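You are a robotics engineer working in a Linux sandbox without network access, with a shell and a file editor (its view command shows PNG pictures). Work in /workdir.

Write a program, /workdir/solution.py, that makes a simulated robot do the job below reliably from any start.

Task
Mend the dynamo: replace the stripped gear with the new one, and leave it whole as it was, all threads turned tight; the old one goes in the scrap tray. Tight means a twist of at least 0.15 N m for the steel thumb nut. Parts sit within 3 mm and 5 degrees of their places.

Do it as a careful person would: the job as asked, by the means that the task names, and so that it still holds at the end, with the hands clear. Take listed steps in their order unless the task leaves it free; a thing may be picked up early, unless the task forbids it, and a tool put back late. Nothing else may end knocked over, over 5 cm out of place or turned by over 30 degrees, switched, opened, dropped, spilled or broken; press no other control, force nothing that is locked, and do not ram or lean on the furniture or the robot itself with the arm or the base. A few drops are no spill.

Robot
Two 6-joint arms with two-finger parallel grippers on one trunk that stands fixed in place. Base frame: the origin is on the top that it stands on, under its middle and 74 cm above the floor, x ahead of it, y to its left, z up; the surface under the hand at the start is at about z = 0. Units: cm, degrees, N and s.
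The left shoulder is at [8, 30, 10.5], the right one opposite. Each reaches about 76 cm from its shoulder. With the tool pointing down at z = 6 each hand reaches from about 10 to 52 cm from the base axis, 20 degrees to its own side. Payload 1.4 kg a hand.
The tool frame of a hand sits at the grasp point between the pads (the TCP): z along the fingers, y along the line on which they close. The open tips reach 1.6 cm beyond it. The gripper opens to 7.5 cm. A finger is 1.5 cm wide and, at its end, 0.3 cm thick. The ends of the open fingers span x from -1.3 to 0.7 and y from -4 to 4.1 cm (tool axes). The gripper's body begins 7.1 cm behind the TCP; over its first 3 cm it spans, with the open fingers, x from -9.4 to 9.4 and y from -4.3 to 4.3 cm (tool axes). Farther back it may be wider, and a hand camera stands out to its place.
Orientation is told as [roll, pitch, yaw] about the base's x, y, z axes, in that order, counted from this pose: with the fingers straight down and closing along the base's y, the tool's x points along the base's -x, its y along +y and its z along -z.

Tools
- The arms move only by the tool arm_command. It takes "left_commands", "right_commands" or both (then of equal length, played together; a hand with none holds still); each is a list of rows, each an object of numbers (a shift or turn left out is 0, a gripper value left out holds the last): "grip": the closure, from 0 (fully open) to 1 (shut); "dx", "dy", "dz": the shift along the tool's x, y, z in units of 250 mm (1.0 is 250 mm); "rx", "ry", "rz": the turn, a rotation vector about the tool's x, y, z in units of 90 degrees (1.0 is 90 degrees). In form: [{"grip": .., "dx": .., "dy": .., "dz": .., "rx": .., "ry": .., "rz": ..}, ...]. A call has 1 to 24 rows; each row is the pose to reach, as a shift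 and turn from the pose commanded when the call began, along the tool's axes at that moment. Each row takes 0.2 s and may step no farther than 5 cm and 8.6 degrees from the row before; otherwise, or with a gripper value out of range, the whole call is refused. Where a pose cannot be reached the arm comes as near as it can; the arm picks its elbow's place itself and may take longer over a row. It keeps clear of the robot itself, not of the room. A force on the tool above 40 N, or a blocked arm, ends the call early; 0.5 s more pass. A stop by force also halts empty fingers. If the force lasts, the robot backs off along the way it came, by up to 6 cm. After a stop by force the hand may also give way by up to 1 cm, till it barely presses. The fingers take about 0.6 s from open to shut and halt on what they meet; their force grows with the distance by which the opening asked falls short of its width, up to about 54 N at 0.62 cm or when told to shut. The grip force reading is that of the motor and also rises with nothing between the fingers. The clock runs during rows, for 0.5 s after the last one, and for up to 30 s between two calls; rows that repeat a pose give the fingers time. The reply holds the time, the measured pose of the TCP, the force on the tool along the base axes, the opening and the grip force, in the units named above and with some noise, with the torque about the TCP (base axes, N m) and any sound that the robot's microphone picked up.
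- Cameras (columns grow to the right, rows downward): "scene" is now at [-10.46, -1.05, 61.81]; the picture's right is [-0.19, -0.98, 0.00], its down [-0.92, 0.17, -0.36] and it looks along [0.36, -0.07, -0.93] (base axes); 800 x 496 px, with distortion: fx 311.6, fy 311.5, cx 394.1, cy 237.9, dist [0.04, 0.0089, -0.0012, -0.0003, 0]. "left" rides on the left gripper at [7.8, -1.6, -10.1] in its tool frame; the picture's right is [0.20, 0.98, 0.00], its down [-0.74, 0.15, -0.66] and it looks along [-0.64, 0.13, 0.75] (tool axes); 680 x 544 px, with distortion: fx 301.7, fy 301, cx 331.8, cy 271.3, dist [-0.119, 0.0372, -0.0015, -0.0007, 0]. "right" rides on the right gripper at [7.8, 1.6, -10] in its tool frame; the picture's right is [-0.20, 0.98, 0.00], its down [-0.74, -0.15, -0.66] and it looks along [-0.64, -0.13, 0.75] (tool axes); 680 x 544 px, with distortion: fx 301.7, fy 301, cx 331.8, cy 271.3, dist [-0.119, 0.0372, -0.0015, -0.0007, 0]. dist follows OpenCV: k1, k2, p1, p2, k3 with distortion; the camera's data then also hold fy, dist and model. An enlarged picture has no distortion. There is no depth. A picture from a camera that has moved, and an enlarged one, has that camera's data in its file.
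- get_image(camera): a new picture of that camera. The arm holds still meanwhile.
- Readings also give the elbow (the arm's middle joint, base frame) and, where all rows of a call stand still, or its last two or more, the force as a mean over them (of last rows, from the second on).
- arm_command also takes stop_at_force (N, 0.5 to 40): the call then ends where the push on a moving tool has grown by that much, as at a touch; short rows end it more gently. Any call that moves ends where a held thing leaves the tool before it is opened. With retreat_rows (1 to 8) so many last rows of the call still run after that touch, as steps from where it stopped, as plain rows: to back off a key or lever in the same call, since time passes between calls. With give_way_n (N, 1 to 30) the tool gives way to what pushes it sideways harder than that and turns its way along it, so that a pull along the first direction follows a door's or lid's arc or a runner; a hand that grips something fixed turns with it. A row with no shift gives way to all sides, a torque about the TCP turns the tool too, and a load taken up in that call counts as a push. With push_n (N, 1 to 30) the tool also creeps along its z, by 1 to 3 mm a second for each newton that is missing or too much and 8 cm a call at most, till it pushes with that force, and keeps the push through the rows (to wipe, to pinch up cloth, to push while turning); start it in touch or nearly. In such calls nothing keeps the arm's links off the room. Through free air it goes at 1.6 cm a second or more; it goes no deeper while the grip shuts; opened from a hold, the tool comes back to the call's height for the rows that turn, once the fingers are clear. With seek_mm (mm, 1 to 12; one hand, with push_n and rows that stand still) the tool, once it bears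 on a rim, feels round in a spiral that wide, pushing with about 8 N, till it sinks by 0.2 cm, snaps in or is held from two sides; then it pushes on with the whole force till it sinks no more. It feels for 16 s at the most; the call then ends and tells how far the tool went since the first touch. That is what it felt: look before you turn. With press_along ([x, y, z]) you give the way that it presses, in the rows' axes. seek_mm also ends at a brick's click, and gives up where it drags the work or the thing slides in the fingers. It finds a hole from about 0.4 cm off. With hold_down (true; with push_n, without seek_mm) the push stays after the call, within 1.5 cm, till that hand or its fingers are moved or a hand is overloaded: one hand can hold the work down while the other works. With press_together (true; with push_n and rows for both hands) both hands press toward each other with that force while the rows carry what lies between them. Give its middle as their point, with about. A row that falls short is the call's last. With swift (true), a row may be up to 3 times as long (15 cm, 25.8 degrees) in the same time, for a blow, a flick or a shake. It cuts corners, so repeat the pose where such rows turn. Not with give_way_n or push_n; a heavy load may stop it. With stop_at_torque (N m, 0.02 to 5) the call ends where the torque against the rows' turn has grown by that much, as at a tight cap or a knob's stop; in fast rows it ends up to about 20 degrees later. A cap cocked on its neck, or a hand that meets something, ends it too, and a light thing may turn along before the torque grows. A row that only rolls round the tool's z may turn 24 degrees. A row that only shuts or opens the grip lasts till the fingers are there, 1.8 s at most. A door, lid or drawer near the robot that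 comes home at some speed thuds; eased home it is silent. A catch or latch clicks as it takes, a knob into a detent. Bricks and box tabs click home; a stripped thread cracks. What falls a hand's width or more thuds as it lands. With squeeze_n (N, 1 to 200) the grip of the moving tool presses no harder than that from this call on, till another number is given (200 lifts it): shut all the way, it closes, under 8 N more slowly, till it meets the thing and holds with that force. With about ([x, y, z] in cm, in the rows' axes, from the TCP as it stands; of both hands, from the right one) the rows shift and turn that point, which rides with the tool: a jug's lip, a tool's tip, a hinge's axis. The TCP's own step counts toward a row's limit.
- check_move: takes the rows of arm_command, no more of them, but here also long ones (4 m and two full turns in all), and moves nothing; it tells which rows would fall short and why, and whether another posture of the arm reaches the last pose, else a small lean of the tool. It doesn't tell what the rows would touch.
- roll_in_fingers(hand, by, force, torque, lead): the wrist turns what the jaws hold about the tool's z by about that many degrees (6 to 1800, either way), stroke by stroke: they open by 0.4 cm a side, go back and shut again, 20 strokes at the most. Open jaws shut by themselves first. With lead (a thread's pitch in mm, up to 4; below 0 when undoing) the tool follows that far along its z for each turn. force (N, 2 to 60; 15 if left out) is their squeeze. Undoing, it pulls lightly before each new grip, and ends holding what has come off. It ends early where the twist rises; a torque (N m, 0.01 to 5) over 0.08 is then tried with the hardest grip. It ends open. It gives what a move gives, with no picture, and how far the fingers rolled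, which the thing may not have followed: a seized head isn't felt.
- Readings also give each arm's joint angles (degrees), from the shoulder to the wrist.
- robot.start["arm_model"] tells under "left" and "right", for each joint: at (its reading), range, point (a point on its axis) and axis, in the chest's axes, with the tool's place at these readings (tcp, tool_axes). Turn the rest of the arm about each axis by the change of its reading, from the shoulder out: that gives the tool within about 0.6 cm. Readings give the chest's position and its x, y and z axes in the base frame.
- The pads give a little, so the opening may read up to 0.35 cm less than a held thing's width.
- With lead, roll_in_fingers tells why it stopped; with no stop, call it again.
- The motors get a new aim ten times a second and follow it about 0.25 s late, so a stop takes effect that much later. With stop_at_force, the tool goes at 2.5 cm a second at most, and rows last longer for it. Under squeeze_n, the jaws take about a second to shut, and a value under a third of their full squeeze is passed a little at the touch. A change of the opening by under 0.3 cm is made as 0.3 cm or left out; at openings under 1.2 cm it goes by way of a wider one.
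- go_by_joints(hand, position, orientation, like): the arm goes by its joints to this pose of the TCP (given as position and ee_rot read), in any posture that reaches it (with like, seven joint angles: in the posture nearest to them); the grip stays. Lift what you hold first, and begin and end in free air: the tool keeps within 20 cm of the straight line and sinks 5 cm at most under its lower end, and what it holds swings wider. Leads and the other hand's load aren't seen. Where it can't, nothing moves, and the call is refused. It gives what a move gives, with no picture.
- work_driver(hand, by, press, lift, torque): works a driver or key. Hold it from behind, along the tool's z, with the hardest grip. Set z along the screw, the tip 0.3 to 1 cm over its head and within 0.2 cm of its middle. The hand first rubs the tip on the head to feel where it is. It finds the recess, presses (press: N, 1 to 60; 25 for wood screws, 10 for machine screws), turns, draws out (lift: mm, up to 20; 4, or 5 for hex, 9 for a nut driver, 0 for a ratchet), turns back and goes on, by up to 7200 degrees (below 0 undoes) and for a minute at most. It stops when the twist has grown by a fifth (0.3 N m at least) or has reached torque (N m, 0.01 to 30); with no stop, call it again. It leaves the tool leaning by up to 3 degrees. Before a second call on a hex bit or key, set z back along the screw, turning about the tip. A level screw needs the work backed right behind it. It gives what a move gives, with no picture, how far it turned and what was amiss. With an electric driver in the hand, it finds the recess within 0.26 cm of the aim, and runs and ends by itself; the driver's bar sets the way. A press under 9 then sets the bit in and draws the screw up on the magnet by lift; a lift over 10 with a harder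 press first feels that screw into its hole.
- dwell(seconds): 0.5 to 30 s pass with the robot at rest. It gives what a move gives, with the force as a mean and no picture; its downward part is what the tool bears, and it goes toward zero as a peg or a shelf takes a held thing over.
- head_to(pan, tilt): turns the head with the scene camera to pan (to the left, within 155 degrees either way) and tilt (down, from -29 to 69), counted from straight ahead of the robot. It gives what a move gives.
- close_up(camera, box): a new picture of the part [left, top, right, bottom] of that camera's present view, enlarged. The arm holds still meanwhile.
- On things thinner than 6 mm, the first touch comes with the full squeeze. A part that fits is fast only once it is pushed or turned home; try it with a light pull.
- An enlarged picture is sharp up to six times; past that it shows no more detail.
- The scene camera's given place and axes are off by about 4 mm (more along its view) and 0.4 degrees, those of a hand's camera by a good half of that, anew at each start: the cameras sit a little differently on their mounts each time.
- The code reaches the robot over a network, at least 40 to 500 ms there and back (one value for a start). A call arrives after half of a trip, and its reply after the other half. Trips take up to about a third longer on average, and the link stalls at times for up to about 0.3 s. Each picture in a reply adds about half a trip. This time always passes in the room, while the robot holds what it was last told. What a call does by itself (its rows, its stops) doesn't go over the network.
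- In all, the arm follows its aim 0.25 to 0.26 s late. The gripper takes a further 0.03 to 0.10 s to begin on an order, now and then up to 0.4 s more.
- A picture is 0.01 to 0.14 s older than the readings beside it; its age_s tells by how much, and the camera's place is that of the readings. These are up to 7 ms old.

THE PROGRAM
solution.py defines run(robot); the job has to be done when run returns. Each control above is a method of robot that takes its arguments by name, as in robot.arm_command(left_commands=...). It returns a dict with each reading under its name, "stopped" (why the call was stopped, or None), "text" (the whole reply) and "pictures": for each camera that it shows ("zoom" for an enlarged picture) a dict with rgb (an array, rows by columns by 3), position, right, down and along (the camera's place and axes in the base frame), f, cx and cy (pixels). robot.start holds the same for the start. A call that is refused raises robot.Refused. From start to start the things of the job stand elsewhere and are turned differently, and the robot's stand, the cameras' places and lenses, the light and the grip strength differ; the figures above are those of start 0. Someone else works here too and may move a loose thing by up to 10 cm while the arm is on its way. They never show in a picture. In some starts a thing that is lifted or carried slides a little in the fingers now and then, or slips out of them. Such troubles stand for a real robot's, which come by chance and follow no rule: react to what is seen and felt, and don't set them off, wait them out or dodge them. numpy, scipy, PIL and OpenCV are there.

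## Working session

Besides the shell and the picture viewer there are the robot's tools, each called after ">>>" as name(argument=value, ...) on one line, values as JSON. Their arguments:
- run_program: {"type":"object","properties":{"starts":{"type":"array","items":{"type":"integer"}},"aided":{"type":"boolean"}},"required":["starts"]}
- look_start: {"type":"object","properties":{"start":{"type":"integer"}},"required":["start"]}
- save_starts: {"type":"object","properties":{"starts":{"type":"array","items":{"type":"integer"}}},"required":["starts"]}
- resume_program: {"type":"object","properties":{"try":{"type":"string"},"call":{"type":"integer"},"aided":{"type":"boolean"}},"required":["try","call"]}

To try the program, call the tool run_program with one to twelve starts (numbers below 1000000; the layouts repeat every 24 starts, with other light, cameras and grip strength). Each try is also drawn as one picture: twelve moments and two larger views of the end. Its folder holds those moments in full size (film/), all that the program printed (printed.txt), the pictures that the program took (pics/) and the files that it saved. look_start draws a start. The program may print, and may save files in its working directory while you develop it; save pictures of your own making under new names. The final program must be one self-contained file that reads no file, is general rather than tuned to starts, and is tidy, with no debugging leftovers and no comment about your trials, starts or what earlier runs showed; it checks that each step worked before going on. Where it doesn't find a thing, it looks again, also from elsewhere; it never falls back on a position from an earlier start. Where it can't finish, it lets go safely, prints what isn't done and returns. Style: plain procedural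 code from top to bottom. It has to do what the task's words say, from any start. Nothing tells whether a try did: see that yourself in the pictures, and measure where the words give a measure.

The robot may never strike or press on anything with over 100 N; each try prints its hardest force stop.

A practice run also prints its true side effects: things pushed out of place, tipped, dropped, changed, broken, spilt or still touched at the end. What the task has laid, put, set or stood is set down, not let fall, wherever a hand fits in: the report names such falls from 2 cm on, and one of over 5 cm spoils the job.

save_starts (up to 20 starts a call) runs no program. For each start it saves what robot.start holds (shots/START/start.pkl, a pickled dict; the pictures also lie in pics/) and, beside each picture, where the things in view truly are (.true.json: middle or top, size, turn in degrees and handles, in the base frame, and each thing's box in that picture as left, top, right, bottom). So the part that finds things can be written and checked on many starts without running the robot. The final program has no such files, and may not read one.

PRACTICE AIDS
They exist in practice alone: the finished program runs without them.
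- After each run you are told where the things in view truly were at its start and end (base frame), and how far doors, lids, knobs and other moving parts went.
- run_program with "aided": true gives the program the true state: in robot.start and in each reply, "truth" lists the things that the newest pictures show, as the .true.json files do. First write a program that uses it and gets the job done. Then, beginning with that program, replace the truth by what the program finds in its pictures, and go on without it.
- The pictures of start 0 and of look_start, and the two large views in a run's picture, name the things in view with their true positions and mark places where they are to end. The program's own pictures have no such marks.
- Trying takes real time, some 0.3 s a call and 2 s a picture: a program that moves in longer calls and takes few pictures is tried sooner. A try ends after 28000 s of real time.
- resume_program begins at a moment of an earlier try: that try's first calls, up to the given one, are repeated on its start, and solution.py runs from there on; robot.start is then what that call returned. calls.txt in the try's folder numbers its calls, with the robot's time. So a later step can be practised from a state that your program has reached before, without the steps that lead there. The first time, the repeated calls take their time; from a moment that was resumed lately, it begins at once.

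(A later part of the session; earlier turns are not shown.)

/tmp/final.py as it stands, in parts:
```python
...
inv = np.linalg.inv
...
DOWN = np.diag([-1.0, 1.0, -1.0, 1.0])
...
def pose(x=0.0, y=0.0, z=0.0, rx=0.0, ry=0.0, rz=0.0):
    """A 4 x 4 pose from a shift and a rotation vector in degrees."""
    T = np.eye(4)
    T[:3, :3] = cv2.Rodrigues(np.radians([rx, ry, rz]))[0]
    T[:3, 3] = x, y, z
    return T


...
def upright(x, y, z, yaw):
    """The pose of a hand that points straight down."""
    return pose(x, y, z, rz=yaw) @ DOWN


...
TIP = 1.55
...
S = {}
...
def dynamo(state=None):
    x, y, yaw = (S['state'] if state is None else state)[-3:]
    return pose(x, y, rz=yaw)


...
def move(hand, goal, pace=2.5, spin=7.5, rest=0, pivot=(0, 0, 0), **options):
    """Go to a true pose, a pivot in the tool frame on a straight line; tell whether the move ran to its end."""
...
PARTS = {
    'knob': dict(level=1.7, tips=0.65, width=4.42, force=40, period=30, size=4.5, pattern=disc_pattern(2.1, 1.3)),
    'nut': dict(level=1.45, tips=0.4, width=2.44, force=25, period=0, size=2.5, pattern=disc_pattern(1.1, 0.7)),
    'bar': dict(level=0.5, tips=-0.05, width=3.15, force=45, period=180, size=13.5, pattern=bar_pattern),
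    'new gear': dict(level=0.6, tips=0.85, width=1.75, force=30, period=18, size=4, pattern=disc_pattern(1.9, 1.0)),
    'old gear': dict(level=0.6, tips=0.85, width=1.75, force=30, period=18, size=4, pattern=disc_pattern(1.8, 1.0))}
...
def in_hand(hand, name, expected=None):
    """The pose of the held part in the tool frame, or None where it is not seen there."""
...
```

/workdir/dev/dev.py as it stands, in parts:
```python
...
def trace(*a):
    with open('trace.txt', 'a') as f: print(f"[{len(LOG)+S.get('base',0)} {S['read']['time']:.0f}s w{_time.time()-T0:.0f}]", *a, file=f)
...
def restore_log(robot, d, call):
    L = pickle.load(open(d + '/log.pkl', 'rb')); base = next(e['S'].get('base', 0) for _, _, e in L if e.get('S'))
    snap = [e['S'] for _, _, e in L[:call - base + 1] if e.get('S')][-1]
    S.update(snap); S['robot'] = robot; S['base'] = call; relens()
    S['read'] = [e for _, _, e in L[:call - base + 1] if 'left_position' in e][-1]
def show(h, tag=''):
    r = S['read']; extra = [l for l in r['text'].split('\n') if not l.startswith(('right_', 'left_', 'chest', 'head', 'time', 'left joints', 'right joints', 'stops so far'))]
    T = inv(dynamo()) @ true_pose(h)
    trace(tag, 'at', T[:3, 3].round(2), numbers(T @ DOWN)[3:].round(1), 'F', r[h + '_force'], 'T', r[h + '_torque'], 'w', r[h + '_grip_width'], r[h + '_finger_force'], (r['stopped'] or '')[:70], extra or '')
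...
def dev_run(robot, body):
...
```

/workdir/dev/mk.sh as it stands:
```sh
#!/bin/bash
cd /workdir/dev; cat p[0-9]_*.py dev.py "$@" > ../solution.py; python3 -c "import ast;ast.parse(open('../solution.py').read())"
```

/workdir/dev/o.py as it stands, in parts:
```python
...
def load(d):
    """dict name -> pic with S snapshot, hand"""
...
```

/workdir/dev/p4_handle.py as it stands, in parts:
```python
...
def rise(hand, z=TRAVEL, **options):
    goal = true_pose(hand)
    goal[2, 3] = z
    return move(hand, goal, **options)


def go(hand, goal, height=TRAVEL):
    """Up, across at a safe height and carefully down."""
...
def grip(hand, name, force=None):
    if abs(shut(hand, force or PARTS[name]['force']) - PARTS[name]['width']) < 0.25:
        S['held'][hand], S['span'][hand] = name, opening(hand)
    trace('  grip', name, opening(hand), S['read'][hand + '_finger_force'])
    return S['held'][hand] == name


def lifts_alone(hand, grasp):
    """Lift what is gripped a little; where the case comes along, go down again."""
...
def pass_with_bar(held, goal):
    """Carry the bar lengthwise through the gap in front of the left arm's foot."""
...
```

```bash
cd /workdir/dev; cat o.py t46.py t48.py names.py; grep -h 'in hand' ../runs/039*/trace.txt | sed 's/.*in hand//' | awk '{$1=$1};1' | head -30
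```

```text
import glob as _g
for _f in sorted(_g.glob('/workdir/dev/p[0-9]_*.py')): exec(open(_f).read())
import pickle, json, glob, copy
from PIL import Image, ImageDraw
np.set_printoptions(linewidth=200, suppress=True, precision=3)
def trace(*a): print(*a)
def load(d):
    """dict name -> pic with S snapshot, hand"""
    d='/workdir/runs/'+d
    L = pickle.load(open(d + '/log.pkl', 'rb')); out = {}; last=None
    files = {c: sorted(glob.glob(f'{d}/pics/*_{c}.png'),key=lambda f:int(f.split('/')[-1].split('_')[0])) for c in ('left', 'right', 'scene', 'zoom')}
    n={c:sum(c in e['pics'] for _,_,e in L) for c in files}
    for c in files: files[c]=files[c][len(files[c])-n[c]:] if n[c]<=len(files[c]) else [None]*(n[c]-len(files[c]))+files[c]
    base=next((e['S'].get('base',0) for _,_,e in L if e.get('S')),0)
    for i, (k, a, e) in enumerate(L):
        for c, p in e['pics'].items():
            f = files[c].pop(0)
            if f is None or e['S'] is None: continue
            p = dict(p); p['file']=f; p['name'] = f.split('/')[-1][:-4]; p['hand'] = a.get('camera', c); p['S']=e['S']; p['call']=i+base; p['truth']=e.get('truth')
            out[p['name']]=p
    return out
def use(p):
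    S.clear(); S.update(copy.deepcopy(p['S']))
    q=prepared(dict(p, rgb=np.array(Image.open(p['file']).convert('RGB'))))
    if p['hand'] in SIDE and 'zoom' not in p['name']: q['hidden']=gripper_mask(p['hand'],q)
    return q
def overlay(pic, sets, z=1):
    m = Image.fromarray(pic['rgb']).resize((pic['rgb'].shape[1] * z, pic['rgb'].shape[0] * z), Image.BICUBIC); d = ImageDraw.Draw(m)
    for px, col in sets:
        for x, y in (np.asarray(px).reshape(-1, 2) + 0.5) * z - 0.5: d.rectangle([x - 0.6, y - 0.6, x + 0.6, y + 0.6], fill=col)
    d.text((3,3),pic.get('name',''),fill='yellow')
    return m
def sheet(ims, cols=3, out='/tmp/a.png', w=None):
    if w: ims=[m.resize((w,int(m.height*w/m.width)),Image.LANCZOS) for m in ims]
    w=max(m.width for m in ims); h=max(m.height for m in ims); W=Image.new('RGB',(w*cols,h*((len(ims)+cols-1)//cols)))
    for i,m in enumerate(ims): W.paste(m,((i%cols)*w,(i//cols)*h))
    W.save(out)
def ortho(pic,cam,z,c,half,n=500,tick=0.5):
    g,col,seen=plan_view(pic,cam,z,np.array(c)-half,np.array(c)+half,2*half/n)
    m=Image.fromarray(np.uint8(col*seen[...,None]).transpose(1,0,2)[::-1]); d=ImageDraw.Draw(m)
    for t in np.arange(-np.floor(half/tick),np.floor(half/tick)+1)*tick:
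        p=(t+half)/2/half*n; d.line([p,n/2-3,p,n/2+3],fill='cyan'); d.line([n/2-3,p,n/2+3,p],fill='cyan')
    d.text((3,3),f"{pic['name']} z={z}",fill='yellow'); return m
def upgrade(s):
    """old 29-state snapshot -> 33"""
    if len(s['state'])==29:
        M=np.zeros((33,29)); idx=list(range(12))+[14]+list(range(15,27))+[29]+[30,31,32]
        M[idx,range(29)]=1; s['state']=M@s['state']; s['cover']=M@s['cover']@M.T
_use=use
def use(p):
    upgrade(p['S']); return _use(p)
exec(open('o.py').read())
import sys
ims=[]
for d,calls in eval(sys.argv[1]):
    P=load(d)
    for p in sorted(P.values(),key=lambda p:p['call']):
        if p['call'] in calls: m=overlay(dict(use(p),name=f"{d} {p['call']}"),[]); ims.append(m)
sheet(ims,int(sys.argv[2]),w=int(sys.argv[3]))
exec(open('o.py').read())
import sys
def path(d,hand,lo,hi):
    L=pickle.load(open(f'/workdir/runs/{d}/log.pkl','rb'))
    for i in range(lo,hi+1):
        k,a,e=L[i]
        if 'left_position' not in e: print(i,k,e['text'][:100]); continue
        S.update([x['S'] for _,_,x in L[:i+1] if x.get('S')][-1]); S['read']=e
        T=inv(dynamo())@true_pose(hand)
        print(i,k,len(a.get(hand+'_commands',[])),T[:3,3].round(2),numbers(T@DOWN)[3:].round(1),e[hand+'_force'],e[hand+'_grip_width'],(e['stopped'] or '')[:40])
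for args in eval(sys.argv[1]): path(*args)
import ast,builtins,sys
src=open('/workdir/solution.py').read(); t=ast.parse(src)
top=set(dir(builtins))
for n in t.body:
    if isinstance(n,(ast.FunctionDef,ast.ClassDef)): top.add(n.name)
    elif isinstance(n,(ast.Import,ast.ImportFrom)): top|={(a.asname or a.name).split('.')[0] for a in n.names}
    else: top|={x.id for x in ast.walk(n) if isinstance(x,ast.Name) and isinstance(x.ctx,ast.Store)}
used=set()
for n in t.body:
    loc={x.id for x in ast.walk(n) if isinstance(x,ast.Name) and isinstance(x.ctx,ast.Store)}|{x.arg for x in ast.walk(n) if isinstance(x,ast.arg)}|{x.name for x in ast.walk(n) if isinstance(x,(ast.FunctionDef,ast.ExceptHandler))}|{(a.asname or a.name) for x in ast.walk(n) if isinstance(x,ast.Import) for a in x.names}
    for x in ast.walk(n):
        if isinstance(x,ast.Name) and isinstance(x.ctx,ast.Load):
            used.add(x.id)
            if x.id not in top and x.id not in loc: print('undefined',x.id,x.lineno)
print('unused',sorted(top-set(dir(builtins))-used))
new gear 1 0.63 [ -0.24 0.03 0.09 1.41 -0.03 -50.93]
new gear 1 0.66 [ -0.24 0.03 0.09 1.37 -0.17 -51. ]
new gear 1 0.65 [ -0.25 0.04 0.1 1.3 -0.22 -51.03]
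new gear 1 0.51 [ -0.25 0.04 0.09 1.23 -0.41 -51.18]
bar 1.0 0.84 [ 0.27 0.06 -0.22 -0.07 1.81 0.06]
bar 0.87 0.85 [ 0.25 0.06 -0.18 -0.19 2.13 0.14]
bar 0.89 0.85 [ 0.25 0.06 -0.17 -0.29 2.15 0.11]
bar 0.83 0.75 [ 0.24 0.06 -0.16 -0.45 2.2 0.09]
nut 1 0.92 [-0.18 0.05 0.05 0.42 0.87 -0.49]
nut 1 0.9 [-0.19 0.05 0.06 0.52 1.11 -0.53]
nut 1 0.9 [-0.19 0.05 0.06 0.55 1.09 -0.54]
nut 1 0.88 [-0.12 -0.03 0.16 -0.14 0.9 -1.07]
nut 1 0.91 [-0.16 -0.02 0.21 -0.27 1.42 -1. ]
nut 1 0.92 [-0.17 -0.02 0.23 -0.29 1.53 -0.99]
knob 1 0.58 [-0.04 0.06 0.08 0.58 -0.59 -0.85]
knob 1 0.69 [-0.06 0.05 0.12 0.85 1.16 -0.83]
knob 1 0.68 [-0.06 0.05 0.13 1.01 1.53 -0.71]
knob 1 0.65 [-0.08 0.04 0.14 1.21 1.53 -0.62]
new gear 1 0.62 [ -0.08 0.04 -0.11 1.6 -0.14 -51.31]
new gear 1 0.64 [ -0.09 0.04 -0.11 1.7 -0.21 -51.35]
new gear 1 0.62 [ -0.09 0.04 -0.11 1.64 -0.24 -51.41]
new gear 1 0.52 [ -0.09 0.04 -0.11 1.68 -0.43 -51.42]
bar 0.98 0.92 [ 0.2 0.07 -0.19 0.08 1.45 -0.05]
bar 0.88 0.86 [ 0.18 0.06 -0.14 0.01 1.59 -0.03]
bar 0.91 0.88 [ 0.18 0.06 -0.14 -0.07 1.63 -0.02]
bar 0.89 0.8 [ 0.19 0.06 -0.13 -0.1 1.82 -0.01]
nut 1 0.89 [-0.04 0.06 0.2 0.41 0.44 0.76]
nut 1 0.89 [-0.05 0.05 0.23 0.64 0.76 0.65]
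nut 1 0.88 [-0.05 0.05 0.23 0.63 0.75 0.65]
nut 1 0.9 [-0.13 -0.05 0.08 0.08 0.48 0.22]
```

```bash
cd /workdir/runs; cat > /tmp/sl.py <<'EOF'
import glob,re,numpy as np
np.set_printoptions(linewidth=200, suppress=True, precision=2)
for d in sorted(glob.glob('02[5-9]*')+glob.glob('0[34]*')):
    try: L=open(d+'/trace.txt').read().split('\n')
    except: continue
    last=None; out=[]
    for l in L:
        if '  grip ' in l: last=None
        if 'left the tool' in l: out.append('   SLIP '+l[:60]); last=None
        m=re.match(r'\[(\d+) (\d+)s.*in hand (\D+) ([\d.]+) ([\d.]+) \[(.*)\]',l)
        if m:
            v=np.array(m[6].split(),float)
            if last is not None and last[0]==m[3] and (np.abs(v-last[1])[:3].max()>0.14 or np.abs(v-last[1])[3:].max()>2.5): out.append(f'   {m[1]} {m[3]} {m[4]} {m[5]} {last[1]} -> {v}')
            last=(m[3],v)
    if out: print(d); print('\n'.join(out))
EOF
python3 /tmp/sl.py; cat 039_start57/printed.txt | tail -20
```

```text
026_start0
   292 bar 0.87 0.8 [-0.04  0.07 -0.13 -0.16 -0.14 -0.07] -> [-0.04  0.07 -0.3  -0.18 -0.29 -0.18]
026_start2
   SLIP [277 455s w788] ODD left [27.7 44.3 11. ] stopped in row 4 (
027_start15
   SLIP [215 402s w569] ODD left [21.  36.7 11.2] stopped in row 7 (
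   SLIP [231 418s w585] ODD left [20.2 33.  11. ] stopped in row 3 (
027_start24
   SLIP [275 456s w620] ODD left [23.  41.2 11.1] stopped in row 9 (
027_start28
   SLIP [340 524s w705] ODD left [18.2 17.1 10.6] stopped in row 1 (
   383 nut 1 0.59 [-0.47 -0.01  0.14  0.04 -3.16  0.42] -> [-0.2   0.05 -0.11  0.1  -3.07  0.41]
027_start30
   533 knob 1 0.67 [-0.12  0.07  0.12  0.24 -0.05  0.43] -> [-0.13  0.06 -0.13 -0.05  0.04  1.23]
029_start0
   SLIP [204 361s w358] ODD left [19.1  4.  11.5] stopped in row 1 (
032_start38
   405 bar 0.57 0.59 [   0.1     0.07   -0.11   -0.07    0.73 -179.91] -> [ -0.16   0.07   0.19  -7.09  -0.76 179.43]
   416 bar 0.53 0.46 [ -0.16   0.07   0.19  -7.09  -0.76 179.43] -> [  0.12   0.06   0.06  -8.9   -0.72 179.52]
   448 bar 0.52 0.53 [  0.12   0.06   0.06  -8.9   -0.72 179.52] -> [ -0.28   0.08   0.55  -7.29  -0.68 179.36]
   483 bar 0.5 0.49 [ -0.28   0.07   0.51  -8.11  -0.61 179.42] -> [ -0.22   0.07   0.35  -9.09  -0.55 179.19]
   494 bar 0.53 0.36 [ -0.22   0.07   0.35  -9.09  -0.55 179.19] -> [  0.04   0.03  -0.22 -11.19  -0.46 178.78]
   515 bar 0.51 0.46 [  0.04   0.03  -0.21 -10.9   -0.45 178.83] -> [ -0.24   0.07   0.37  -9.    -0.43 179.16]
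   524 bar 0.54 0.33 [ -0.24   0.07   0.37  -9.    -0.43 179.16] -> [ -0.     0.02  -0.17 -10.7   -0.35 178.74]
   545 bar 0.5 0.53 [  0.02   0.02  -0.19 -10.86  -0.37 178.81] -> [ -0.23   0.08   0.35  -9.21  -0.38 179.18]
   551 bar 0.54 0.41 [ -0.23   0.08   0.35  -9.21  -0.38 179.18] -> [  0.1    0.08  -0.28 -10.71  -0.19 179.02]
   554 bar 0.42 0.29 [  0.1    0.08  -0.28 -10.71  -0.19 179.02] -> [  0.37  -0.02  -0.02  -9.82  -0.23 179.44]
   572 bar 0.53 0.51 [  0.37  -0.02  -0.02  -9.82  -0.23 179.44] -> [ -0.26   0.07   0.41  -8.79  -0.34 179.19]
032_start39
   369 bar 0.73 0.48 [ 0.07  0.15 -0.31 -0.19 -2.21  0.03] -> [ 0.01  0.11 -0.15 -0.3  -3.33 -0.24]
   447 bar 0.72 0.46 [ 0.01  0.08 -0.   -0.53 -2.68 -0.82] -> [-0.    0.12 -0.18 -0.65 -4.2  -0.31]
035_start37
   SLIP [942 1489s w2108] ODD left [21.8 43.7 12.9] stopped in row 5
035_start49
   SLIP [375 574s w779] ODD left [21.1  8.3 12.8] stopped in row 2 (
035_start50
   487 bar 0.74 0.71 [ 0.11  0.07 -0.17  0.09  1.46  0.15] -> [ 0.13  0.06  0.01 -0.17  1.86 -0.14]
039_start55
   255 new gear 1 0.69 [ -0.13   0.05  -0.01   1.8   -0.39 -50.41] -> [ -0.15   0.07  -0.16   1.91  -2.32 -54.22]
039_start57
   255 new gear 1 0.61 [ -0.02   0.05   0.06   1.57  -1.14 -51.46] -> [ -0.02   0.06   0.01   1.5   -1.83 -54.77]
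   SLIP [283 480s w657] ODD left [31.  43.9  3.5] stopped in row 7 (
039_start62
   SLIP [201 370s w494] ODD left [22.5 22.  11.1] stopped in row 5 (
040_start62
   SLIP [311 524s w712] ODD left [22.4 36.  11. ] stopped in row 5 (
040_start65
   SLIP [482 758s w980] ODD left [23.6  4.5 10.1] stopped in row 1 (
040_start67
   SLIP [446 710s w895] ODD left [22.5 22.1 11.2] stopped in row 6 (
040_start77
   SLIP [319 591s w698] ODD left [30.8 44.4 11. ] stopped in row 4 (
   SLIP [372 681s w809] ODD left [24.1 19.1  3.8] stopped in row 6 (
the bar has slipped out of the left hand
ALL DONE
```

```bash
cd /workdir/runs; cat > /tmp/sl2.py <<'EOF'
import pickle,numpy as np
for d,c in [('026_start2',277),('027_start15',215),('027_start15',231),('027_start24',275),('027_start28',340),('029_start0',204),('035_start37',942),('035_start49',375),('039_start57',283),('039_start62',201),('040_start62',311),('040_start65',482),('040_start67',446),('040_start77',319),('040_start77',372)]:
    L=pickle.load(open(d+'/log.pkl','rb')); base=next(e['S'].get('base',0) for _,_,e in L if e.get('S')); i=c-base
    j=i-1
    while j>0 and not (L[j][0]=='arm_command' and any(r.get('grip')==1 for r in L[j][1].get('left_commands',[]))): j-=1
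    print(d,c,[x['S']['held']['left'] for _,_,x in L[j:i+1] if x.get('S')][-1:])
    print('   ',' | '.join(f"{e['time']-L[j][2]['time']:.1f}s z{e['left_position'][2]:.1f} w{e['left_grip_width']} {e['left_finger_force']:.0f}N" for k,a,e in L[j:i+1] if k=='arm_command')[-330:])
EOF
python3 /tmp/sl2.py; cat ../shots/0/pics/*scene.true.json 2>/dev/null | python3 -c "
import sys,json
d=json.load(sys.stdin)
for t in (d if isinstance(d,list) else d.get('things',d)): print(t)" | cut -c1-260
```

```text
026_start2 277 ['bar']
    0.0s z1.6 w3.14 41N | 1.3s z3.3 w3.14 40N | 3.0s z11.2 w0.35 0N
027_start15 215 ['bar']
    0.0s z8.1 w3.12 42N | 2.1s z10.1 w3.12 42N | 3.3s z11.5 w3.12 42N | 4.2s z11.5 w3.12 42N | 6.3s z11.5 w3.12 42N | 8.6s z11.6 w0.0 41N
027_start15 231 ['bar']
    0.0s z3.0 w3.12 42N | 1.1s z3.9 w3.12 42N | 3.5s z11.3 w0.0 2N
027_start24 275 ['bar']
    0.0s z1.5 w3.12 42N | 1.2s z3.0 w3.12 42N | 3.0s z10.8 w3.12 42N | 5.5s z10.9 w0.0 42N
027_start28 340 ['nut']
    0.0s z5.9 w2.45 21N | 1.2s z7.9 w2.45 21N | 2.5s z10.8 w2.03 0N | 3.5s z10.8 w0.0 41N
029_start0 204 ['bar']
    0.0s z7.3 w3.14 43N | 2.5s z8.9 w3.14 42N | 5.1s z11.3 w0.69 0N
035_start37 942 ['knob']
    0.0s z8.5 w2.42 36N | 1.1s z9.3 w2.43 36N | 2.3s z12.8 w2.52 41N | 6.9s z14.6 w2.48 39N | 11.7s z12.7 w2.34 32N | 13.4s z12.8 w0.0 12N
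035_start49 375 []
    0.0s z8.3 w1.09 27N | 1.0s z8.7 w1.09 26N | 2.6s z12.9 w0.0 0N
039_start57 283 []
    0.0s z1.8 w3.13 40N | 2.9s z3.7 w0.0 10N
039_start62 201 ['bar']
    0.0s z7.7 w3.14 50N | 2.3s z9.8 w3.14 50N | 3.3s z11.3 w3.14 51N | 4.1s z11.3 w3.14 50N | 6.2s z11.4 w0.0 39N
040_start62 311 ['bar']
    0.0s z6.5 w3.14 50N | 2.2s z8.5 w3.14 50N | 3.4s z11.1 w3.14 50N | 4.8s z11.4 w3.14 50N | 6.2s z11.5 w0.0 38N
040_start65 482 ['bar']
    0.0s z7.3 w3.13 42N | 2.0s z8.3 w3.13 41N | 3.1s z10.0 w3.28 0N | 4.5s z10.2 w0.0 42N
040_start67 446 ['bar']
    0.0s z3.1 w3.12 43N | 2.1s z4.9 w3.12 44N | 3.8s z11.5 w3.12 44N | 6.2s z11.5 w0.0 43N
040_start77 319 ['bar']
    0.0s z1.6 w3.12 40N | 2.3s z3.5 w3.12 40N | 6.1s z11.2 w0.0 42N
040_start77 372 []
    0.0s z2.4 w3.12 40N | 1.8s z4.0 w1.75 0N
{'name': 'dynamo case', 'centre': [19.1, 4.2, 3.6], 'size': [24.5, 11.0, 7.1], 'yaw': -77.0, 'tilt': 0, 'foot_top_z': [0.0, 7.1], 'box': [277, 171, 407, 262]}
{'name': 'large gear', 'centre': [18.4, 7.7, 5.7], 'size': [6.3, 6.3, 3.4], 'yaw': -77.0, 'tilt': 0, 'foot_top_z': [4.0, 7.5], 'box': [313, 214, 341, 232]}
{'name': 'new gear', 'centre': [21.0, 31.0, 1.3], 'size': [4.3, 4.3, 1.8], 'yaw': 90.0, 'tilt': 0, 'foot_top_z': [0.4, 2.2], 'box': [203, 221, 227, 242]}
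{'name': 'cover bar', 'centre': [19.1, 4.2, 6.2], 'size': [23.0, 3.2, 0.5], 'yaw': -77.0, 'tilt': 0, 'foot_top_z': [6.0, 6.5], 'box': [282, 179, 397, 235]}
{'name': 'steel thumb nut', 'centre': [16.9, 14.0, 7.2], 'size': [2.5, 2.5, 1.4], 'yaw': -77.0, 'tilt': 0, 'foot_top_z': [6.4, 7.9], 'box': [282, 215, 297, 230]}
{'name': 'steel thumb nut', 'centre': [21.3, -5.5, 7.2], 'size': [2.5, 2.5, 1.4], 'yaw': -77.0, 'tilt': 0, 'foot_top_z': [6.4, 7.9], 'box': [380, 180, 393, 193]}
{'name': 'hand knob', 'centre': [18.4, 7.7, 7.8], 'size': [4.6, 4.6, 2.2], 'yaw': -77.0, 'tilt': 0, 'foot_top_z': [6.7, 8.9], 'box': [309, 196, 334, 220]}
{'name': 'stripped gear', 'centre': [19.6, 2.8, 4.9], 'size': [4.3, 3.9, 1.8], 'yaw': -68.0, 'tilt': 0, 'foot_top_z': [4.0, 5.8], 'box': [341, 208, 360, 217]}
{'name': 'scrap tray inside', 'top': [21.4, -21.1, 0.4], 'size': [11.0, 10.0], 'yaw': -90.0}
{'name': 'spares tray', 'centre': [21.0, 31.0, 0.6], 'size': [11.0, 11.0, 1.2], 'yaw': -90.0, 'tilt': 0, 'foot_top_z': [0.0, 1.2], 'box': [186, 204, 244, 258]}
{'name': 'scrap tray', 'centre': [21.4, -21.1, 1.2], 'size': [12.0, 11.0, 2.4], 'yaw': -90.0, 'tilt': 0, 'foot_top_z': [0.0, 2.4], 'box': [426, 161, 491, 215]}
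{'name': 'dynamo leaflet', 'centre': [39.5, 0.1, 13.3], 'size': [42.0, 19.3, 26.5], 'yaw': -91.0, 'tilt': 0, 'foot_top_z': [0.0, 26.5], 'box': [189, -14, 451, 187]}
{'name': 'tape measure', 'centre': [65.0, -43.0, 3.3], 'size': [7.2, 3.2, 6.7], 'yaw': -70.0, 'tilt': 1, 'foot_top_z': [0.0, 6.7], 'box': [483, 40, 497, 47]}
{'name': 'offcut bin', 'centre': [62.0, -58.0, 6.3], 'size': [15.0, 23.5, 12.5], 'yaw': -90.0, 'tilt': 0, 'foot_top_z': [0.0, 12.5], 'handles': [[50.6, -58.0, 6.5]], 'box': [512, -29, 612, 58]}
{'name': 'orange t-shirt', 'centre': [28.9, 64.7, 3.1], 'corners': [[19.6, 59.8, 0.1], [38.7, 57.0, 1.8], [37.8, 66.8, 7.4], [21.8, 75.1, 0.2]], 'top_z': 10.1, 'own_corners': [[32.1, 65.8, 0.9], [29.5, 66.5, 0.1], [23.1, 73.3, 0.1], [31.6, 54.7, 0.2]], 'lies_o
{'name': 'magnifying glass', 'centre': [63.0, 66.0, 0.9], 'size': [19.0, 8.3, 1.8], 'yaw': -65.0, 'tilt': 0, 'foot_top_z': [0.0, 1.8], 'handles': [[61.0, 70.3, 0.9]], 'box': [78, 70, 104, 93]}
```

```bash
cd /workdir/runs; cat > /tmp/sl3.py <<'EOF'
import pickle,numpy as np,glob,collections
n=collections.Counter()
for d in sorted(glob.glob('02[5-9]*')+glob.glob('0[34]*')):
    try: L=pickle.load(open(d+'/log.pkl','rb'))
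    except: continue
    for h in ('left','right'):
        ref=None
        for i,(k,a,e) in enumerate(L):
            if 'left_position' not in e: continue
            rows=a.get(h+'_commands',[]) if k=='arm_command' else []
            g=[r['grip'] for r in rows if 'grip' in r]
            if g:
                ref=(e[h+'_grip_width'],e[h+'_finger_force'],e['time']) if g[-1]==1 and e[h+'_grip_width']>1 else None
                if ref: n[round(ref[0],1)]+=1
            elif ref and (e[h+'_finger_force']<0.6*ref[1] or abs(e[h+'_grip_width']-ref[0])>0.08):
                print(d,h,i,k,ref[:2],'->',e[h+'_grip_width'],e[h+'_finger_force'],f"{e['time']-ref[2]:.1f}s",(e.get('stopped') or '')[:70])
                if e[h+'_grip_width']<ref[0]-0.6: ref=None
                else: ref=(e[h+'_grip_width'],e[h+'_finger_force'] ,ref[2])
print(n.most_common(8))
EOF
python3 /tmp/sl3.py | cut -c1-170 | tail -70
```

```text
026_start2 left 277 arm_command (3.14, 40.6) -> 0.35 0.0 3.0s stopped in row 4 (left hand): the held thing left the tool; the comman
027_start15 left 215 arm_command (3.12, 42.0) -> 0.0 40.8 8.6s stopped in row 7 (left hand): the held thing left the tool; the comman
027_start15 left 231 arm_command (3.12, 42.0) -> 0.0 1.6 3.5s stopped in row 3 (left hand): the held thing left the tool; the comman
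027_start24 left 275 arm_command (3.12, 41.5) -> 0.0 42.1 5.5s stopped in row 9 (left hand): the held thing left the tool; the comman
027_start28 left 339 arm_command (2.45, 21.1) -> 2.03 0.0 2.5s 
027_start28 left 340 arm_command (2.03, 0.0) -> 0.0 41.2 3.5s stopped in row 1 (left hand): the held thing left the tool; the comman
029_start0 left 204 arm_command (3.14, 42.6) -> 0.69 0.0 5.1s stopped in row 1 (left hand): the held thing left the tool; the comman
032_start38 left 226 arm_command (3.12, 49.9) -> 3.59 49.7 7.0s stopped in row 20 (left hand): the arm was blocked; the commanded pose
032_start38 left 228 arm_command (3.59, 49.7) -> 3.09 49.6 9.5s 
035_start37 left 937 arm_command (2.42, 36.4) -> 2.52 41.4 2.3s 
035_start37 left 940 arm_command (2.52, 41.4) -> 2.34 31.6 11.7s 
035_start37 left 942 arm_command (2.34, 31.6) -> 0.0 11.6 13.4s stopped in row 5 (left hand): the held thing left the tool; the comman
035_start49 left 375 arm_command (1.09, 26.8) -> 0.0 0.0 2.6s stopped in row 2 (left hand): the held thing left the tool; the comman
039_start57 left 283 arm_command (3.13, 40.4) -> 0.0 10.2 2.9s stopped in row 7 (left hand): the held thing left the tool; the comman
039_start62 left 201 arm_command (3.14, 50.3) -> 0.0 38.6 6.2s stopped in row 5 (left hand): the held thing left the tool; the comman
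040_start62 left 311 arm_command (3.14, 50.0) -> 0.0 38.5 6.2s stopped in row 5 (left hand): the held thing left the tool; the comman
040_start65 left 481 arm_command (3.13, 41.9) -> 3.28 0.0 3.1s 
040_start65 left 482 arm_command (3.28, 0.0) -> 0.0 41.7 4.5s stopped in row 1 (left hand): the held thing left the tool; the comman
040_start67 left 446 arm_command (3.12, 43.3) -> 0.0 43.1 6.2s stopped in row 6 (left hand): the held thing left the tool; the comman
040_start77 left 319 arm_command (3.12, 40.2) -> 0.0 41.6 6.1s stopped in row 4 (left hand): the held thing left the tool; the comman
040_start77 left 372 arm_command (3.12, 40.3) -> 1.75 0.2 1.8s stopped in row 6 (left hand): the held thing left the tool; the comman
[(2.4, 1464), (2.5, 848), (4.4, 178), (3.1, 155), (1.7, 118), (4.5, 49), (4.2, 1), (4.3, 1)]
```

```bash
cd /workdir/runs; cat > /tmp/sl4.py <<'EOF'
import glob,re,numpy as np,collections
np.set_printoptions(linewidth=200, suppress=True, precision=2)
A=collections.defaultdict(list)
for d in sorted(glob.glob('02[5-9]*')+glob.glob('0[34]*')):
    try: L=open(d+'/trace.txt').read().split('\n')
    except: continue
    k=0
    for l in L:
        if '  grip ' in l: k=0
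        m=re.match(r'\[(\d+) (\d+)s.*in hand (\D+) ([\d.]+) ([\d.]+) \[(.*)\]',l)
        if m:
            v=np.array(m[6].split(),float); k+=1
            if k==2: A[m[3]].append((v[2],d,int(m[1]),v,m[5]))
for n,a in A.items():
    a.sort(key=lambda t:t[0]); z=np.array([t[0] for t in a]); print(n,len(a),np.percentile(z,[5,25,50,75,95]))
    for t in a[:6]: print('   ',t[1:])
EOF
python3 /tmp/sl4.py; grep -B6 -A8 'in hand knob 1 0.69 \[-0.13' 027_start30/trace.txt | cut -c1-150; cd /workdir/dev; sed -n '/in hand knob/p' ../runs/027_start30/trace.txt
```

```text
new gear 56 [-0.05  0.03  0.06  0.09  0.12]
    ('039_start55', 255, array([ -0.15,   0.07,  -0.16,   1.91,  -2.32, -54.22]), '0.69')
    ('039_start52', 264, array([ -0.09,   0.04,  -0.11,   1.7 ,  -0.21, -51.35]), '0.64')
    ('040_start66', 314, array([  0.01,   0.07,  -0.06,   0.44,  -1.06, -53.69]), '0.61')
    ('035_start37', 248, array([ -0.15,   0.01,  -0.05,   2.32,  -0.22, -51.73]), '0.64')
    ('035_start48', 272, array([ -0.17,   0.05,  -0.03,   1.09,  -1.16, -50.67]), '0.65')
    ('032_start29', 355, array([  0.08,   0.07,  -0.01,   0.26,  -0.52, -55.57]), '0.56')
bar 53 [-0.18 -0.16 -0.13 -0.1   0.06]
    ('025_start3', 289, array([-0.03,  0.05, -0.18,  0.3 ,  1.63, -0.36]), '0.88')
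    ('026_start19', 305, array([-0.01,  0.08, -0.18,  0.08,  1.17, -0.15]), '0.86')
    ('039_start51', 291, array([ 0.25,  0.06, -0.18, -0.19,  2.13,  0.14]), '0.85')
    ('039_start55', 292, array([-0.08,  0.07, -0.18,  0.09,  1.49,  0.3 ]), '0.89')
    ('039_start56', 308, array([ 0.09,  0.08, -0.18,  0.08, -0.2 ,  0.06]), '0.84')
    ('039_start59', 283, array([ 0.14,  0.07, -0.18,  0.09,  1.09, -0.13]), '0.78')
nut 99 [0.03 0.09 0.14 0.21 0.27]
    ('040_start66', 517, array([ 0.21,  0.07, -0.4 , -0.01, -0.14, -0.4 ]), '0.88')
    ('025_start13', 413, array([-0.21, -0.04, -0.02, -0.04,  1.1 , -2.22]), '0.88')
    ('026_start2', 417, array([-0.02, -0.03, -0.02, -0.31,  0.68,  0.05]), '0.91')
    ('032_start29', 473, array([-0.05,  0.07,  0.  , -0.02,  0.72,  0.14]), '0.92')
    ('040_start73', 502, array([-0.19, -0.05, -0.  , -0.34,  0.57,  0.18]), '0.9')
    ('026_start15', 357, array([-0.16,  0.05,  0.03,  0.22,  0.46,  0.75]), '0.88')
knob 47 [0.01 0.11 0.15 0.22 0.28]
    ('034_start36', 811, array([-0.11,  0.05, -0.18,  0.14, -1.15,  0.5 ]), '0.65')
    ('027_start30', 533, array([-0.13,  0.06, -0.13, -0.05,  0.04,  1.23]), '0.67')
    ('025_start12', 541, array([-0.12,  0.06,  0.  , -0.1 ,  0.55,  0.02]), '0.61')
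    ('025_start13', 522, array([-0.1 ,  0.05,  0.03,  0.67,  0.16,  0.5 ]), '0.66')
    ('027_start5', 540, array([-0.07,  0.07,  0.05, -0.6 , -0.77,  0.12]), '0.7')
    ('027_start24', 527, array([-0.05,  0.07,  0.07,  0.71, -0.74,  0.07]), '0.69')
[528 886s w1112] in hand knob 1 0.69 [-0.12  0.07  0.12  0.24 -0.05  0.43]
[533 894s w1119] in hand knob 1 0.67 [-0.13  0.06 -0.13 -0.05  0.04  1.23]
[536 896s w1123] in hand knob 1 0.62 [-0.13  0.07 -0.14 -0.39 -0.96  0.67]
[540 900s w1129] in hand knob 1 0.65 [-0.14  0.07 -0.12 -0.64 -0.17  0.82]
```

```bash
cd /workdir/runs; ls 039_start62 | head -30; sed -n '/===== 4/,/ODD/p' 039_start62/trace.txt | cut -c1-150; sed -n '186,204p' 039_start62/calls.txt | cut -c1-140; cd /workdir/dev; python3 - <<'EOF'
import json,glob
for s in range(20):
    f=glob.glob(f'/workdir/shots/{s}/pics/*scene.true.json')
    if not f: continue
    d=json.load(open(f[0])); d=d if isinstance(d,list) else d['things']
    g={t['name']:t for t in d}
    near=[(t['name'],t['centre'][:2],t['size'][:2]) for t in d if 'centre' in t and 20<t['centre'][1]<62 and t['centre'][0]<48 and t['name'] not in ('spares tray','new gear','steel thumb nut')]
    print(s,g['dynamo case']['centre'][:2],g['dynamo case']['yaw'],'tray',g.get('spares tray',{}).get('centre'),g.get('spares tray',{}).get('yaw'),'gear',g.get('new gear',{}).get('centre'),'leaf',g.get('dynamo leaflet',{}).get('centre'),near)
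EOF
```

```text
calls.txt
ck_0.pkl
ck_1.pkl
ck_2.pkl
ck_3.pkl
ck_4.pkl
film
film.png
insp_214.pkl
insp_237.pkl
insp_258.pkl
insp_280.pkl
insp_301.pkl
insp_323.pkl
log.pkl
pics
printed.txt
solution.py
trace.txt
[186 347s w476] ===== 4 taking the cover bar off
[188 350s w478] bare 26 0.956 [ 29.5  47.    0.    0.    0.  -45. ]
[190 355s w481] bare 26 1.0 [ 31.  44.   0.   0.   0. -45.]
[193 360s w485]   settle [-0.31 -0.09  3.77  0.08 -0.04 -0.35]
[195 362s w487]   settle [-0.09  0.04  0.06  0.1  -0.16  0.17]
[196 364s w489]   grip bar 3.14 50.3
[198 366s w492] raised 79 [-0.   -0.02  0.02]
[201 370s w494] ODD left [22.5 22.  11.1] stopped in row 5 (left hand): the held thing left the tool; the commanded pose is now the measured one [] w 
186 347.1 s arm_command
187 350.1 s arm_command
188 350.2 s get_image
189 354.7 s arm_command
190 354.8 s get_image
191 355.9 s arm_command
192 359.5 s arm_command
193 359.6 s get_image
194 362.0 s arm_command
195 362.1 s get_image
196 363.6 s arm_command
197 365.9 s arm_command
198 365.9 s get_image
199 366.9 s arm_command
200 367.7 s arm_command
201 369.8 s arm_command
202 371.0 s arm_command
203 371.8 s arm_command
204 372.8 s arm_command
0 [19.1, 4.2] -77.0 tray [21.0, 31.0, 0.6] -90.0 gear [21.0, 31.0, 1.3] leaf [39.5, 0.1, 13.3] []
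1 [20.4, 4.7] -101.0 tray [21.0, 31.0, 0.6] -90.0 gear [21.0, 31.0, 1.3] leaf [39.6, 11.8, 13.3] []
2 [17.8, 4.3] -81.0 tray [21.0, 31.0, 0.6] -90.0 gear [21.0, 31.0, 1.3] leaf [40.0, 0.8, 13.3] []
3 [17.7, 8.6] -104.0 tray [21.0, 31.0, 0.6] -90.0 gear [21.0, 31.0, 1.3] leaf [40.3, 2.1, 13.3] []
4 [18.5, 7.4] -67.0 tray [21.0, 31.0, 0.6] -90.0 gear [21.0, 31.0, 1.3] leaf [40.4, 9.6, 13.3] []
5 [18.4, 9.3] -77.0 tray [21.0, 31.0, 0.6] -90.0 gear [21.0, 31.0, 1.3] leaf [40.1, -1.9, 13.3] []
6 [21.3, 10.0] -83.0 tray [21.0, 31.0, 0.6] -90.0 gear [21.0, 31.0, 1.3] leaf [40.1, 0.8, 13.3] []
7 [18.4, 7.0] -83.0 tray [21.0, 31.0, 0.6] -90.0 gear [21.0, 31.0, 1.3] leaf [39.9, 6.9, 13.3] []
8 [16.3, 10.3] -98.0 tray [21.0, 31.0, 0.6] -90.0 gear [21.0, 31.0, 1.3] leaf [39.7, 2.7, 13.3] []
9 [19.2, 5.2] -110.0 tray [21.0, 31.0, 0.6] -90.0 gear [21.0, 31.0, 1.3] leaf [40.0, 7.0, 13.3] []
10 [15.4, 5.3] -72.0 tray [21.0, 31.0, 0.6] -90.0 gear [21.0, 31.0, 1.3] leaf [39.8, -1.9, 13.3] []
11 [15.2, 6.7] -93.0 tray [21.0, 31.0, 0.6] -90.0 gear [21.0, 31.0, 1.3] leaf [38.5, 7.7, 13.3] []
12 [19.4, 9.1] -79.0 tray [21.0, 31.0, 0.6] -90.0 gear [21.0, 31.0, 1.3] leaf [39.9, 7.3, 13.3] []
13 [21.1, 6.0] -82.0 tray [21.0, 31.0, 0.6] -90.0 gear [21.0, 31.0, 1.3] leaf [40.0, 7.0, 13.3] []
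14 [22.9, 10.3] -90.0 tray [21.0, 31.0, 0.6] -90.0 gear [21.0, 31.0, 1.3] leaf [40.6, 6.9, 13.3] []
15 [14.6, 8.0] -93.0 tray [21.0, 36.0, 0.6] -90.0 gear [21.0, 36.0, 1.3] leaf [40.1, 7.4, 13.3] []
16 [19.1, 6.8] -76.0 tray [21.0, 31.0, 0.6] -90.0 gear [21.0, 31.0, 1.3] leaf [40.2, 6.4, 13.3] []
17 [19.2, 7.2] -84.0 tray [21.0, 31.0, 0.6] -90.0 gear [21.0, 31.0, 1.3] leaf [39.8, -1.9, 13.3] []
18 [20.0, 9.0] -97.0 tray [21.0, 31.0, 0.6] -90.0 gear [21.0, 31.0, 1.3] leaf [38.5, -1.2, 13.3] []
19 [12.7, 5.7] -91.0 tray [21.0, 31.0, 0.6] -90.0 gear [21.0, 31.0, 1.3] leaf [40.1, 8.0, 13.3] []
```

```bash
cd /workdir/dev; cat > tmp.py <<'EOF'
DEPTH=0.0
def body(robot):
    restore_log(robot,'/workdir/runs/039_start62',195); hand,name='left','bar'
    PARTS['bar']['tips']=-0.05-DEPTH
    aim=upright(0,0,5.98+PARTS['bar']['tips']+TIP,0)
    if DEPTH: move(hand,dynamo()@aim,rest=1)
    grip(hand,name); lifts_alone(hand,dynamo()@aim); rise(hand,11)
    held=DOWN @ pose(z=-TIP - PARTS[name]['tips'])
    pass_with_bar(held,S['parking']); show(hand,'gates')
    in_hand(hand,name,held)
    go(hand,pose(z=3)@S['parking']@inv(held),11); in_hand(hand,name,held); show(hand,'end')
def run(robot): dev_run(robot,body)
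EOF
./mk.sh tmp.py
```

```text
(no output)
```

>>> resume_program(try="039_start62", call=195)

```text
start 62: the program ran to its end; ended at 370 s after 6 calls; force stops 0; side effects: none; picture: runs/041_start62/film.png
truly, at the start (base frame, cm): dynamo case middle [22.9, 10.3, 3.6], turned -90.0 degrees; large gear middle [22.9, 13.8, 5.7], turned -90.0 degrees; small gear middle [23.0, 5.7, 4.9], turned -90.0 degrees; new gear middle [21.0, 31.0, 1.3], turned 90.0 degrees; cover bar middle [22.9, 10.3, 6.2], turned -90.0 degrees; steel thumb nut middle [22.9, 20.3, 7.2], turned -90.0 degrees; steel thumb nut middle [23.0, 0.3, 7.2], turned -90.0 degrees; hand knob middle [22.9, 13.8, 7.8], turned -90.0 degrees; stripped gear middle [23.1, 8.8, 4.9], turned -81.0 degrees; scrap tray inside top [20.2, -11.8, 0.4], turned -166.0 degrees; spares tray middle [21.0, 31.0, 0.6], turned -90.0 degrees; dynamo leaflet middle [40.6, 6.9, 13.3], turned -89.0 degrees; scrap tray middle [20.2, -11.8, 1.2], turned -166.0 degrees; tape measure middle [65.0, -43.0, 3.3], turned -70.0 degrees; orange t-shirt middle [28.9, 64.7, 3.1], its own corners (two of the hem, then the upper outer ends) [[32.1, 65.8, 0.9], [29.5, 66.5, 0.1], [23.1, 73.3, 0.1], [31.6, 54.7, 0.2]], the middle of its top edge [24.5, 63.0, 0.2], 21% lying open; offcut bin middle [62.0, -58.0, 6.3], turned -90.0 degrees
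truly, at the end (base frame, cm): dynamo case middle [23.0, 10.5, 3.6], turned -90.0 degrees; large gear middle [23.0, 14.0, 5.7], turned -89.0 degrees; small gear middle [23.0, 6.0, 4.9], turned -90.0 degrees; new gear middle [21.0, 31.0, 1.3], turned 90.0 degrees; cover bar middle [13.9, 16.8, 0.3], turned -88.0 degrees; steel thumb nut middle [26.0, 19.5, 4.5], turned -111.0 degrees; steel thumb nut middle [26.1, 1.6, 4.5], turned -86.0 degrees; hand knob middle [17.0, 44.4, 1.1], turned 1.0 degrees; stripped gear middle [23.1, 9.0, 4.9], turned -81.0 degrees; scrap tray inside top [20.2, -11.8, 0.4], turned -166.0 degrees; spares tray middle [21.0, 31.0, 0.6], turned -90.0 degrees; scrap tray middle [20.2, -11.8, 1.2], turned -166.0 degrees; dynamo leaflet middle [40.6, 6.9, 13.3], turned -89.0 degrees; orange t-shirt middle [28.9, 64.7, 3.1], its own corners (two of the hem, then the upper outer ends) [[32.1, 65.8, 0.9], [29.5, 66.5, 0.1], [23.1, 73.3, 0.1], [31.6, 54.7, 0.2]], the middle of its top edge [24.5, 63.0, 0.2], 21% lying open
CRASH Slipped('the bar has slipped out of the left hand')
```

```bash
cd /workdir/dev; cat ../runs/041_start62/trace.txt | grep -v '^  File\|^    ' | cut -c1-200; sed -i 's/^DEPTH=0.0/DEPTH=0.55/' tmp.py; ./mk.sh tmp.py
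```

```text
[196 364s w366]   grip bar 3.14 50.5
[198 366s w369] raised 79 [-0.   -0.09  0.02]
[201 370s w372] ODD left [22.5 22.  11.1] stopped in row 5 (left hand): the held thing left the tool; the commanded pose is now the measured one [] w 0.0 F [-0.4, -0.5, 0.0]
[201 370s w372] Traceback (most recent call last):
<run_path>.Slipped: the bar has slipped out of the left hand
```

>>> resume_program(try="039_start62", call=195)

```text
start 62: the program ran to its end; ended at 377 s after 15 calls; force stops 0; side effects: dynamo cover is still touched; picture: runs/042_start62/film.png
truly, at the start (base frame, cm): dynamo case middle [22.9, 10.3, 3.6], turned -90.0 degrees; large gear middle [22.9, 13.8, 5.7], turned -90.0 degrees; small gear middle [23.0, 5.7, 4.9], turned -90.0 degrees; new gear middle [21.0, 31.0, 1.3], turned 90.0 degrees; cover bar middle [22.9, 10.3, 6.2], turned -90.0 degrees; steel thumb nut middle [22.9, 20.3, 7.2], turned -90.0 degrees; steel thumb nut middle [23.0, 0.3, 7.2], turned -90.0 degrees; hand knob middle [22.9, 13.8, 7.8], turned -90.0 degrees; stripped gear middle [23.1, 8.8, 4.9], turned -81.0 degrees; scrap tray inside top [20.2, -11.8, 0.4], turned -166.0 degrees; spares tray middle [21.0, 31.0, 0.6], turned -90.0 degrees; dynamo leaflet middle [40.6, 6.9, 13.3], turned -89.0 degrees; scrap tray middle [20.2, -11.8, 1.2], turned -166.0 degrees; tape measure middle [65.0, -43.0, 3.3], turned -70.0 degrees; orange t-shirt middle [28.9, 64.7, 3.1], its own corners (two of the hem, then the upper outer ends) [[32.1, 65.8, 0.9], [29.5, 66.5, 0.1], [23.1, 73.3, 0.1], [31.6, 54.7, 0.2]], the middle of its top edge [24.5, 63.0, 0.2], 21% lying open; offcut bin middle [62.0, -58.0, 6.3], turned -90.0 degrees
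truly, at the end (base frame, cm): dynamo case middle [23.0, 10.5, 3.6], turned -90.0 degrees; large gear middle [23.0, 14.0, 5.7], turned -90.0 degrees; small gear middle [23.0, 6.0, 4.9], turned -90.0 degrees; new gear middle [21.0, 31.0, 1.3], turned 90.0 degrees; cover bar middle [30.4, 43.6, 3.4], turned -44.0 degrees; steel thumb nut middle [26.0, 19.5, 4.5], turned -111.0 degrees; steel thumb nut middle [26.1, 1.6, 4.5], turned -86.0 degrees; stripped gear middle [23.1, 9.0, 4.9], turned -81.0 degrees; scrap tray inside top [20.2, -11.8, 0.4], turned -166.0 degrees; spares tray middle [21.0, 31.0, 0.6], turned -90.0 degrees; orange t-shirt middle [28.9, 64.7, 3.1], its own corners (two of the hem, then the upper outer ends) [[32.1, 65.8, 0.9], [29.5, 66.5, 0.1], [23.1, 73.3, 0.1], [31.6, 54.7, 0.2]], the middle of its top edge [24.5, 63.0, 0.2], 21% lying open; scrap tray middle [20.2, -11.8, 1.2], turned -166.0 degrees; dynamo leaflet middle [40.6, 6.9, 13.3], turned -89.0 degrees; magnifying glass middle [63.0, 66.0, 0.9], turned -65.0 degrees
```

```bash
cd /workdir/dev; cat ../runs/042_start62/trace.txt | grep -v '^  File\|^    ' | cut -c1-200
```

```text
[197 365s w3]   grip bar 3.14 50.1
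[199 367s w6] raised 76 [-0.   -0.04 -0.01]
[203 372s w11] gates at [-28.49   0.62  10.24] [-0.   0.2 25.5] F [-0.6, -1.1, -1.5] T [0.02, 0.08, 0.03] w 3.14 49.9  
[205 372s w13] in hand bar 0.98 0.8 [ 0.06  0.09  0.01  0.07 -0.29 -0.17]
[210 376s w18] in hand bar 0.96 0.91 [ 0.06  0.08  0.    0.12 -0.28 -0.26]
[210 376s w18] end at [-33.68   7.36   4.13] [ 0.1  0.1 45.9] F [-0.7, -0.4, 0.3] T [0.06, 0.04, -0.01] w 3.14 49.9  
```

```bash
cd /workdir/dev; sed -i 's/^DEPTH=0.55/DEPTH=0.001/' tmp.py; ./mk.sh tmp.py
```

```text
(no output)
```

>>> resume_program(try="039_start62", call=195)

```text
start 62: the program ran to its end; ended at 376 s after 14 calls; force stops 0; side effects: dynamo cover is still touched; picture: runs/043_start62/film.png
truly, at the start (base frame, cm): dynamo case middle [22.9, 10.3, 3.6], turned -90.0 degrees; large gear middle [22.9, 13.8, 5.7], turned -90.0 degrees; small gear middle [23.0, 5.7, 4.9], turned -90.0 degrees; new gear middle [21.0, 31.0, 1.3], turned 90.0 degrees; cover bar middle [22.9, 10.3, 6.2], turned -90.0 degrees; steel thumb nut middle [22.9, 20.3, 7.2], turned -90.0 degrees; steel thumb nut middle [23.0, 0.3, 7.2], turned -90.0 degrees; hand knob middle [22.9, 13.8, 7.8], turned -90.0 degrees; stripped gear middle [23.1, 8.8, 4.9], turned -81.0 degrees; scrap tray inside top [20.2, -11.8, 0.4], turned -166.0 degrees; spares tray middle [21.0, 31.0, 0.6], turned -90.0 degrees; dynamo leaflet middle [40.6, 6.9, 13.3], turned -89.0 degrees; scrap tray middle [20.2, -11.8, 1.2], turned -166.0 degrees; tape measure middle [65.0, -43.0, 3.3], turned -70.0 degrees; orange t-shirt middle [28.9, 64.7, 3.1], its own corners (two of the hem, then the upper outer ends) [[32.1, 65.8, 0.9], [29.5, 66.5, 0.1], [23.1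, 73.3, 0.1], [31.6, 54.7, 0.2]], the middle of its top edge [24.5, 63.0, 0.2], 21% lying open; offcut bin middle [62.0, -58.0, 6.3], turned -90.0 degrees
truly, at the end (base frame, cm): dynamo case middle [23.0, 10.5, 3.6], turned -90.0 degrees; large gear middle [23.0, 14.0, 5.7], turned -90.0 degrees; small gear middle [23.0, 6.0, 4.9], turned -90.0 degrees; new gear middle [21.0, 31.0, 1.3], turned 90.0 degrees; cover bar middle [30.4, 43.7, 3.5], turned -45.0 degrees; steel thumb nut middle [26.0, 19.5, 4.5], turned -111.0 degrees; steel thumb nut middle [26.1, 1.6, 4.5], turned -86.0 degrees; stripped gear middle [23.1, 9.0, 4.9], turned -81.0 degrees; scrap tray inside top [20.2, -11.8, 0.4], turned -166.0 degrees; spares tray middle [21.0, 31.0, 0.6], turned -90.0 degrees; orange t-shirt middle [28.9, 64.7, 3.1], its own corners (two of the hem, then the upper outer ends) [[32.1, 65.8, 0.9], [29.5, 66.5, 0.1], [23.1, 73.3, 0.1], [31.6, 54.7, 0.2]], the middle of its top edge [24.5, 63.0, 0.2], 21% lying open; scrap tray middle [20.2, -11.8, 1.2], turned -166.0 degrees; dynamo leaflet middle [40.6, 6.9, 13.3], turned -89.0 degrees; magnifying glass middle [63.0, 66.0, 0.9], turned -65.0 degrees
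```

```bash
cd /workdir/dev; cat ../runs/043_start62/trace.txt | grep -v '^  File\|^    ' | cut -c1-200
```

```text
[197 365s w3]   grip bar 3.14 50.3
[199 367s w7] raised 79 [-0.   -0.03  0.03]
[203 372s w11] gates at [-28.46   0.48  10.74] [ 0.2  0.  25.7] F [-0.8, -1.1, -2.6] T [0.02, -0.01, 0.04] w 3.14 50.2  
[205 372s w13] in hand bar 0.97 0.8 [ 0.05  0.08  0.08  0.06 -0.21 -0.18]
[209 375s w18] in hand bar 0.96 0.92 [ 0.06  0.08  0.06  0.13 -0.26 -0.23]
[209 375s w18] end at [-33.67   7.38   4.73] [ 0.1 -0.1 45.5] F [-0.3, 0.1, 1.1] T [-0.01, 0.03, 0.05] w 3.14 49.5  
```

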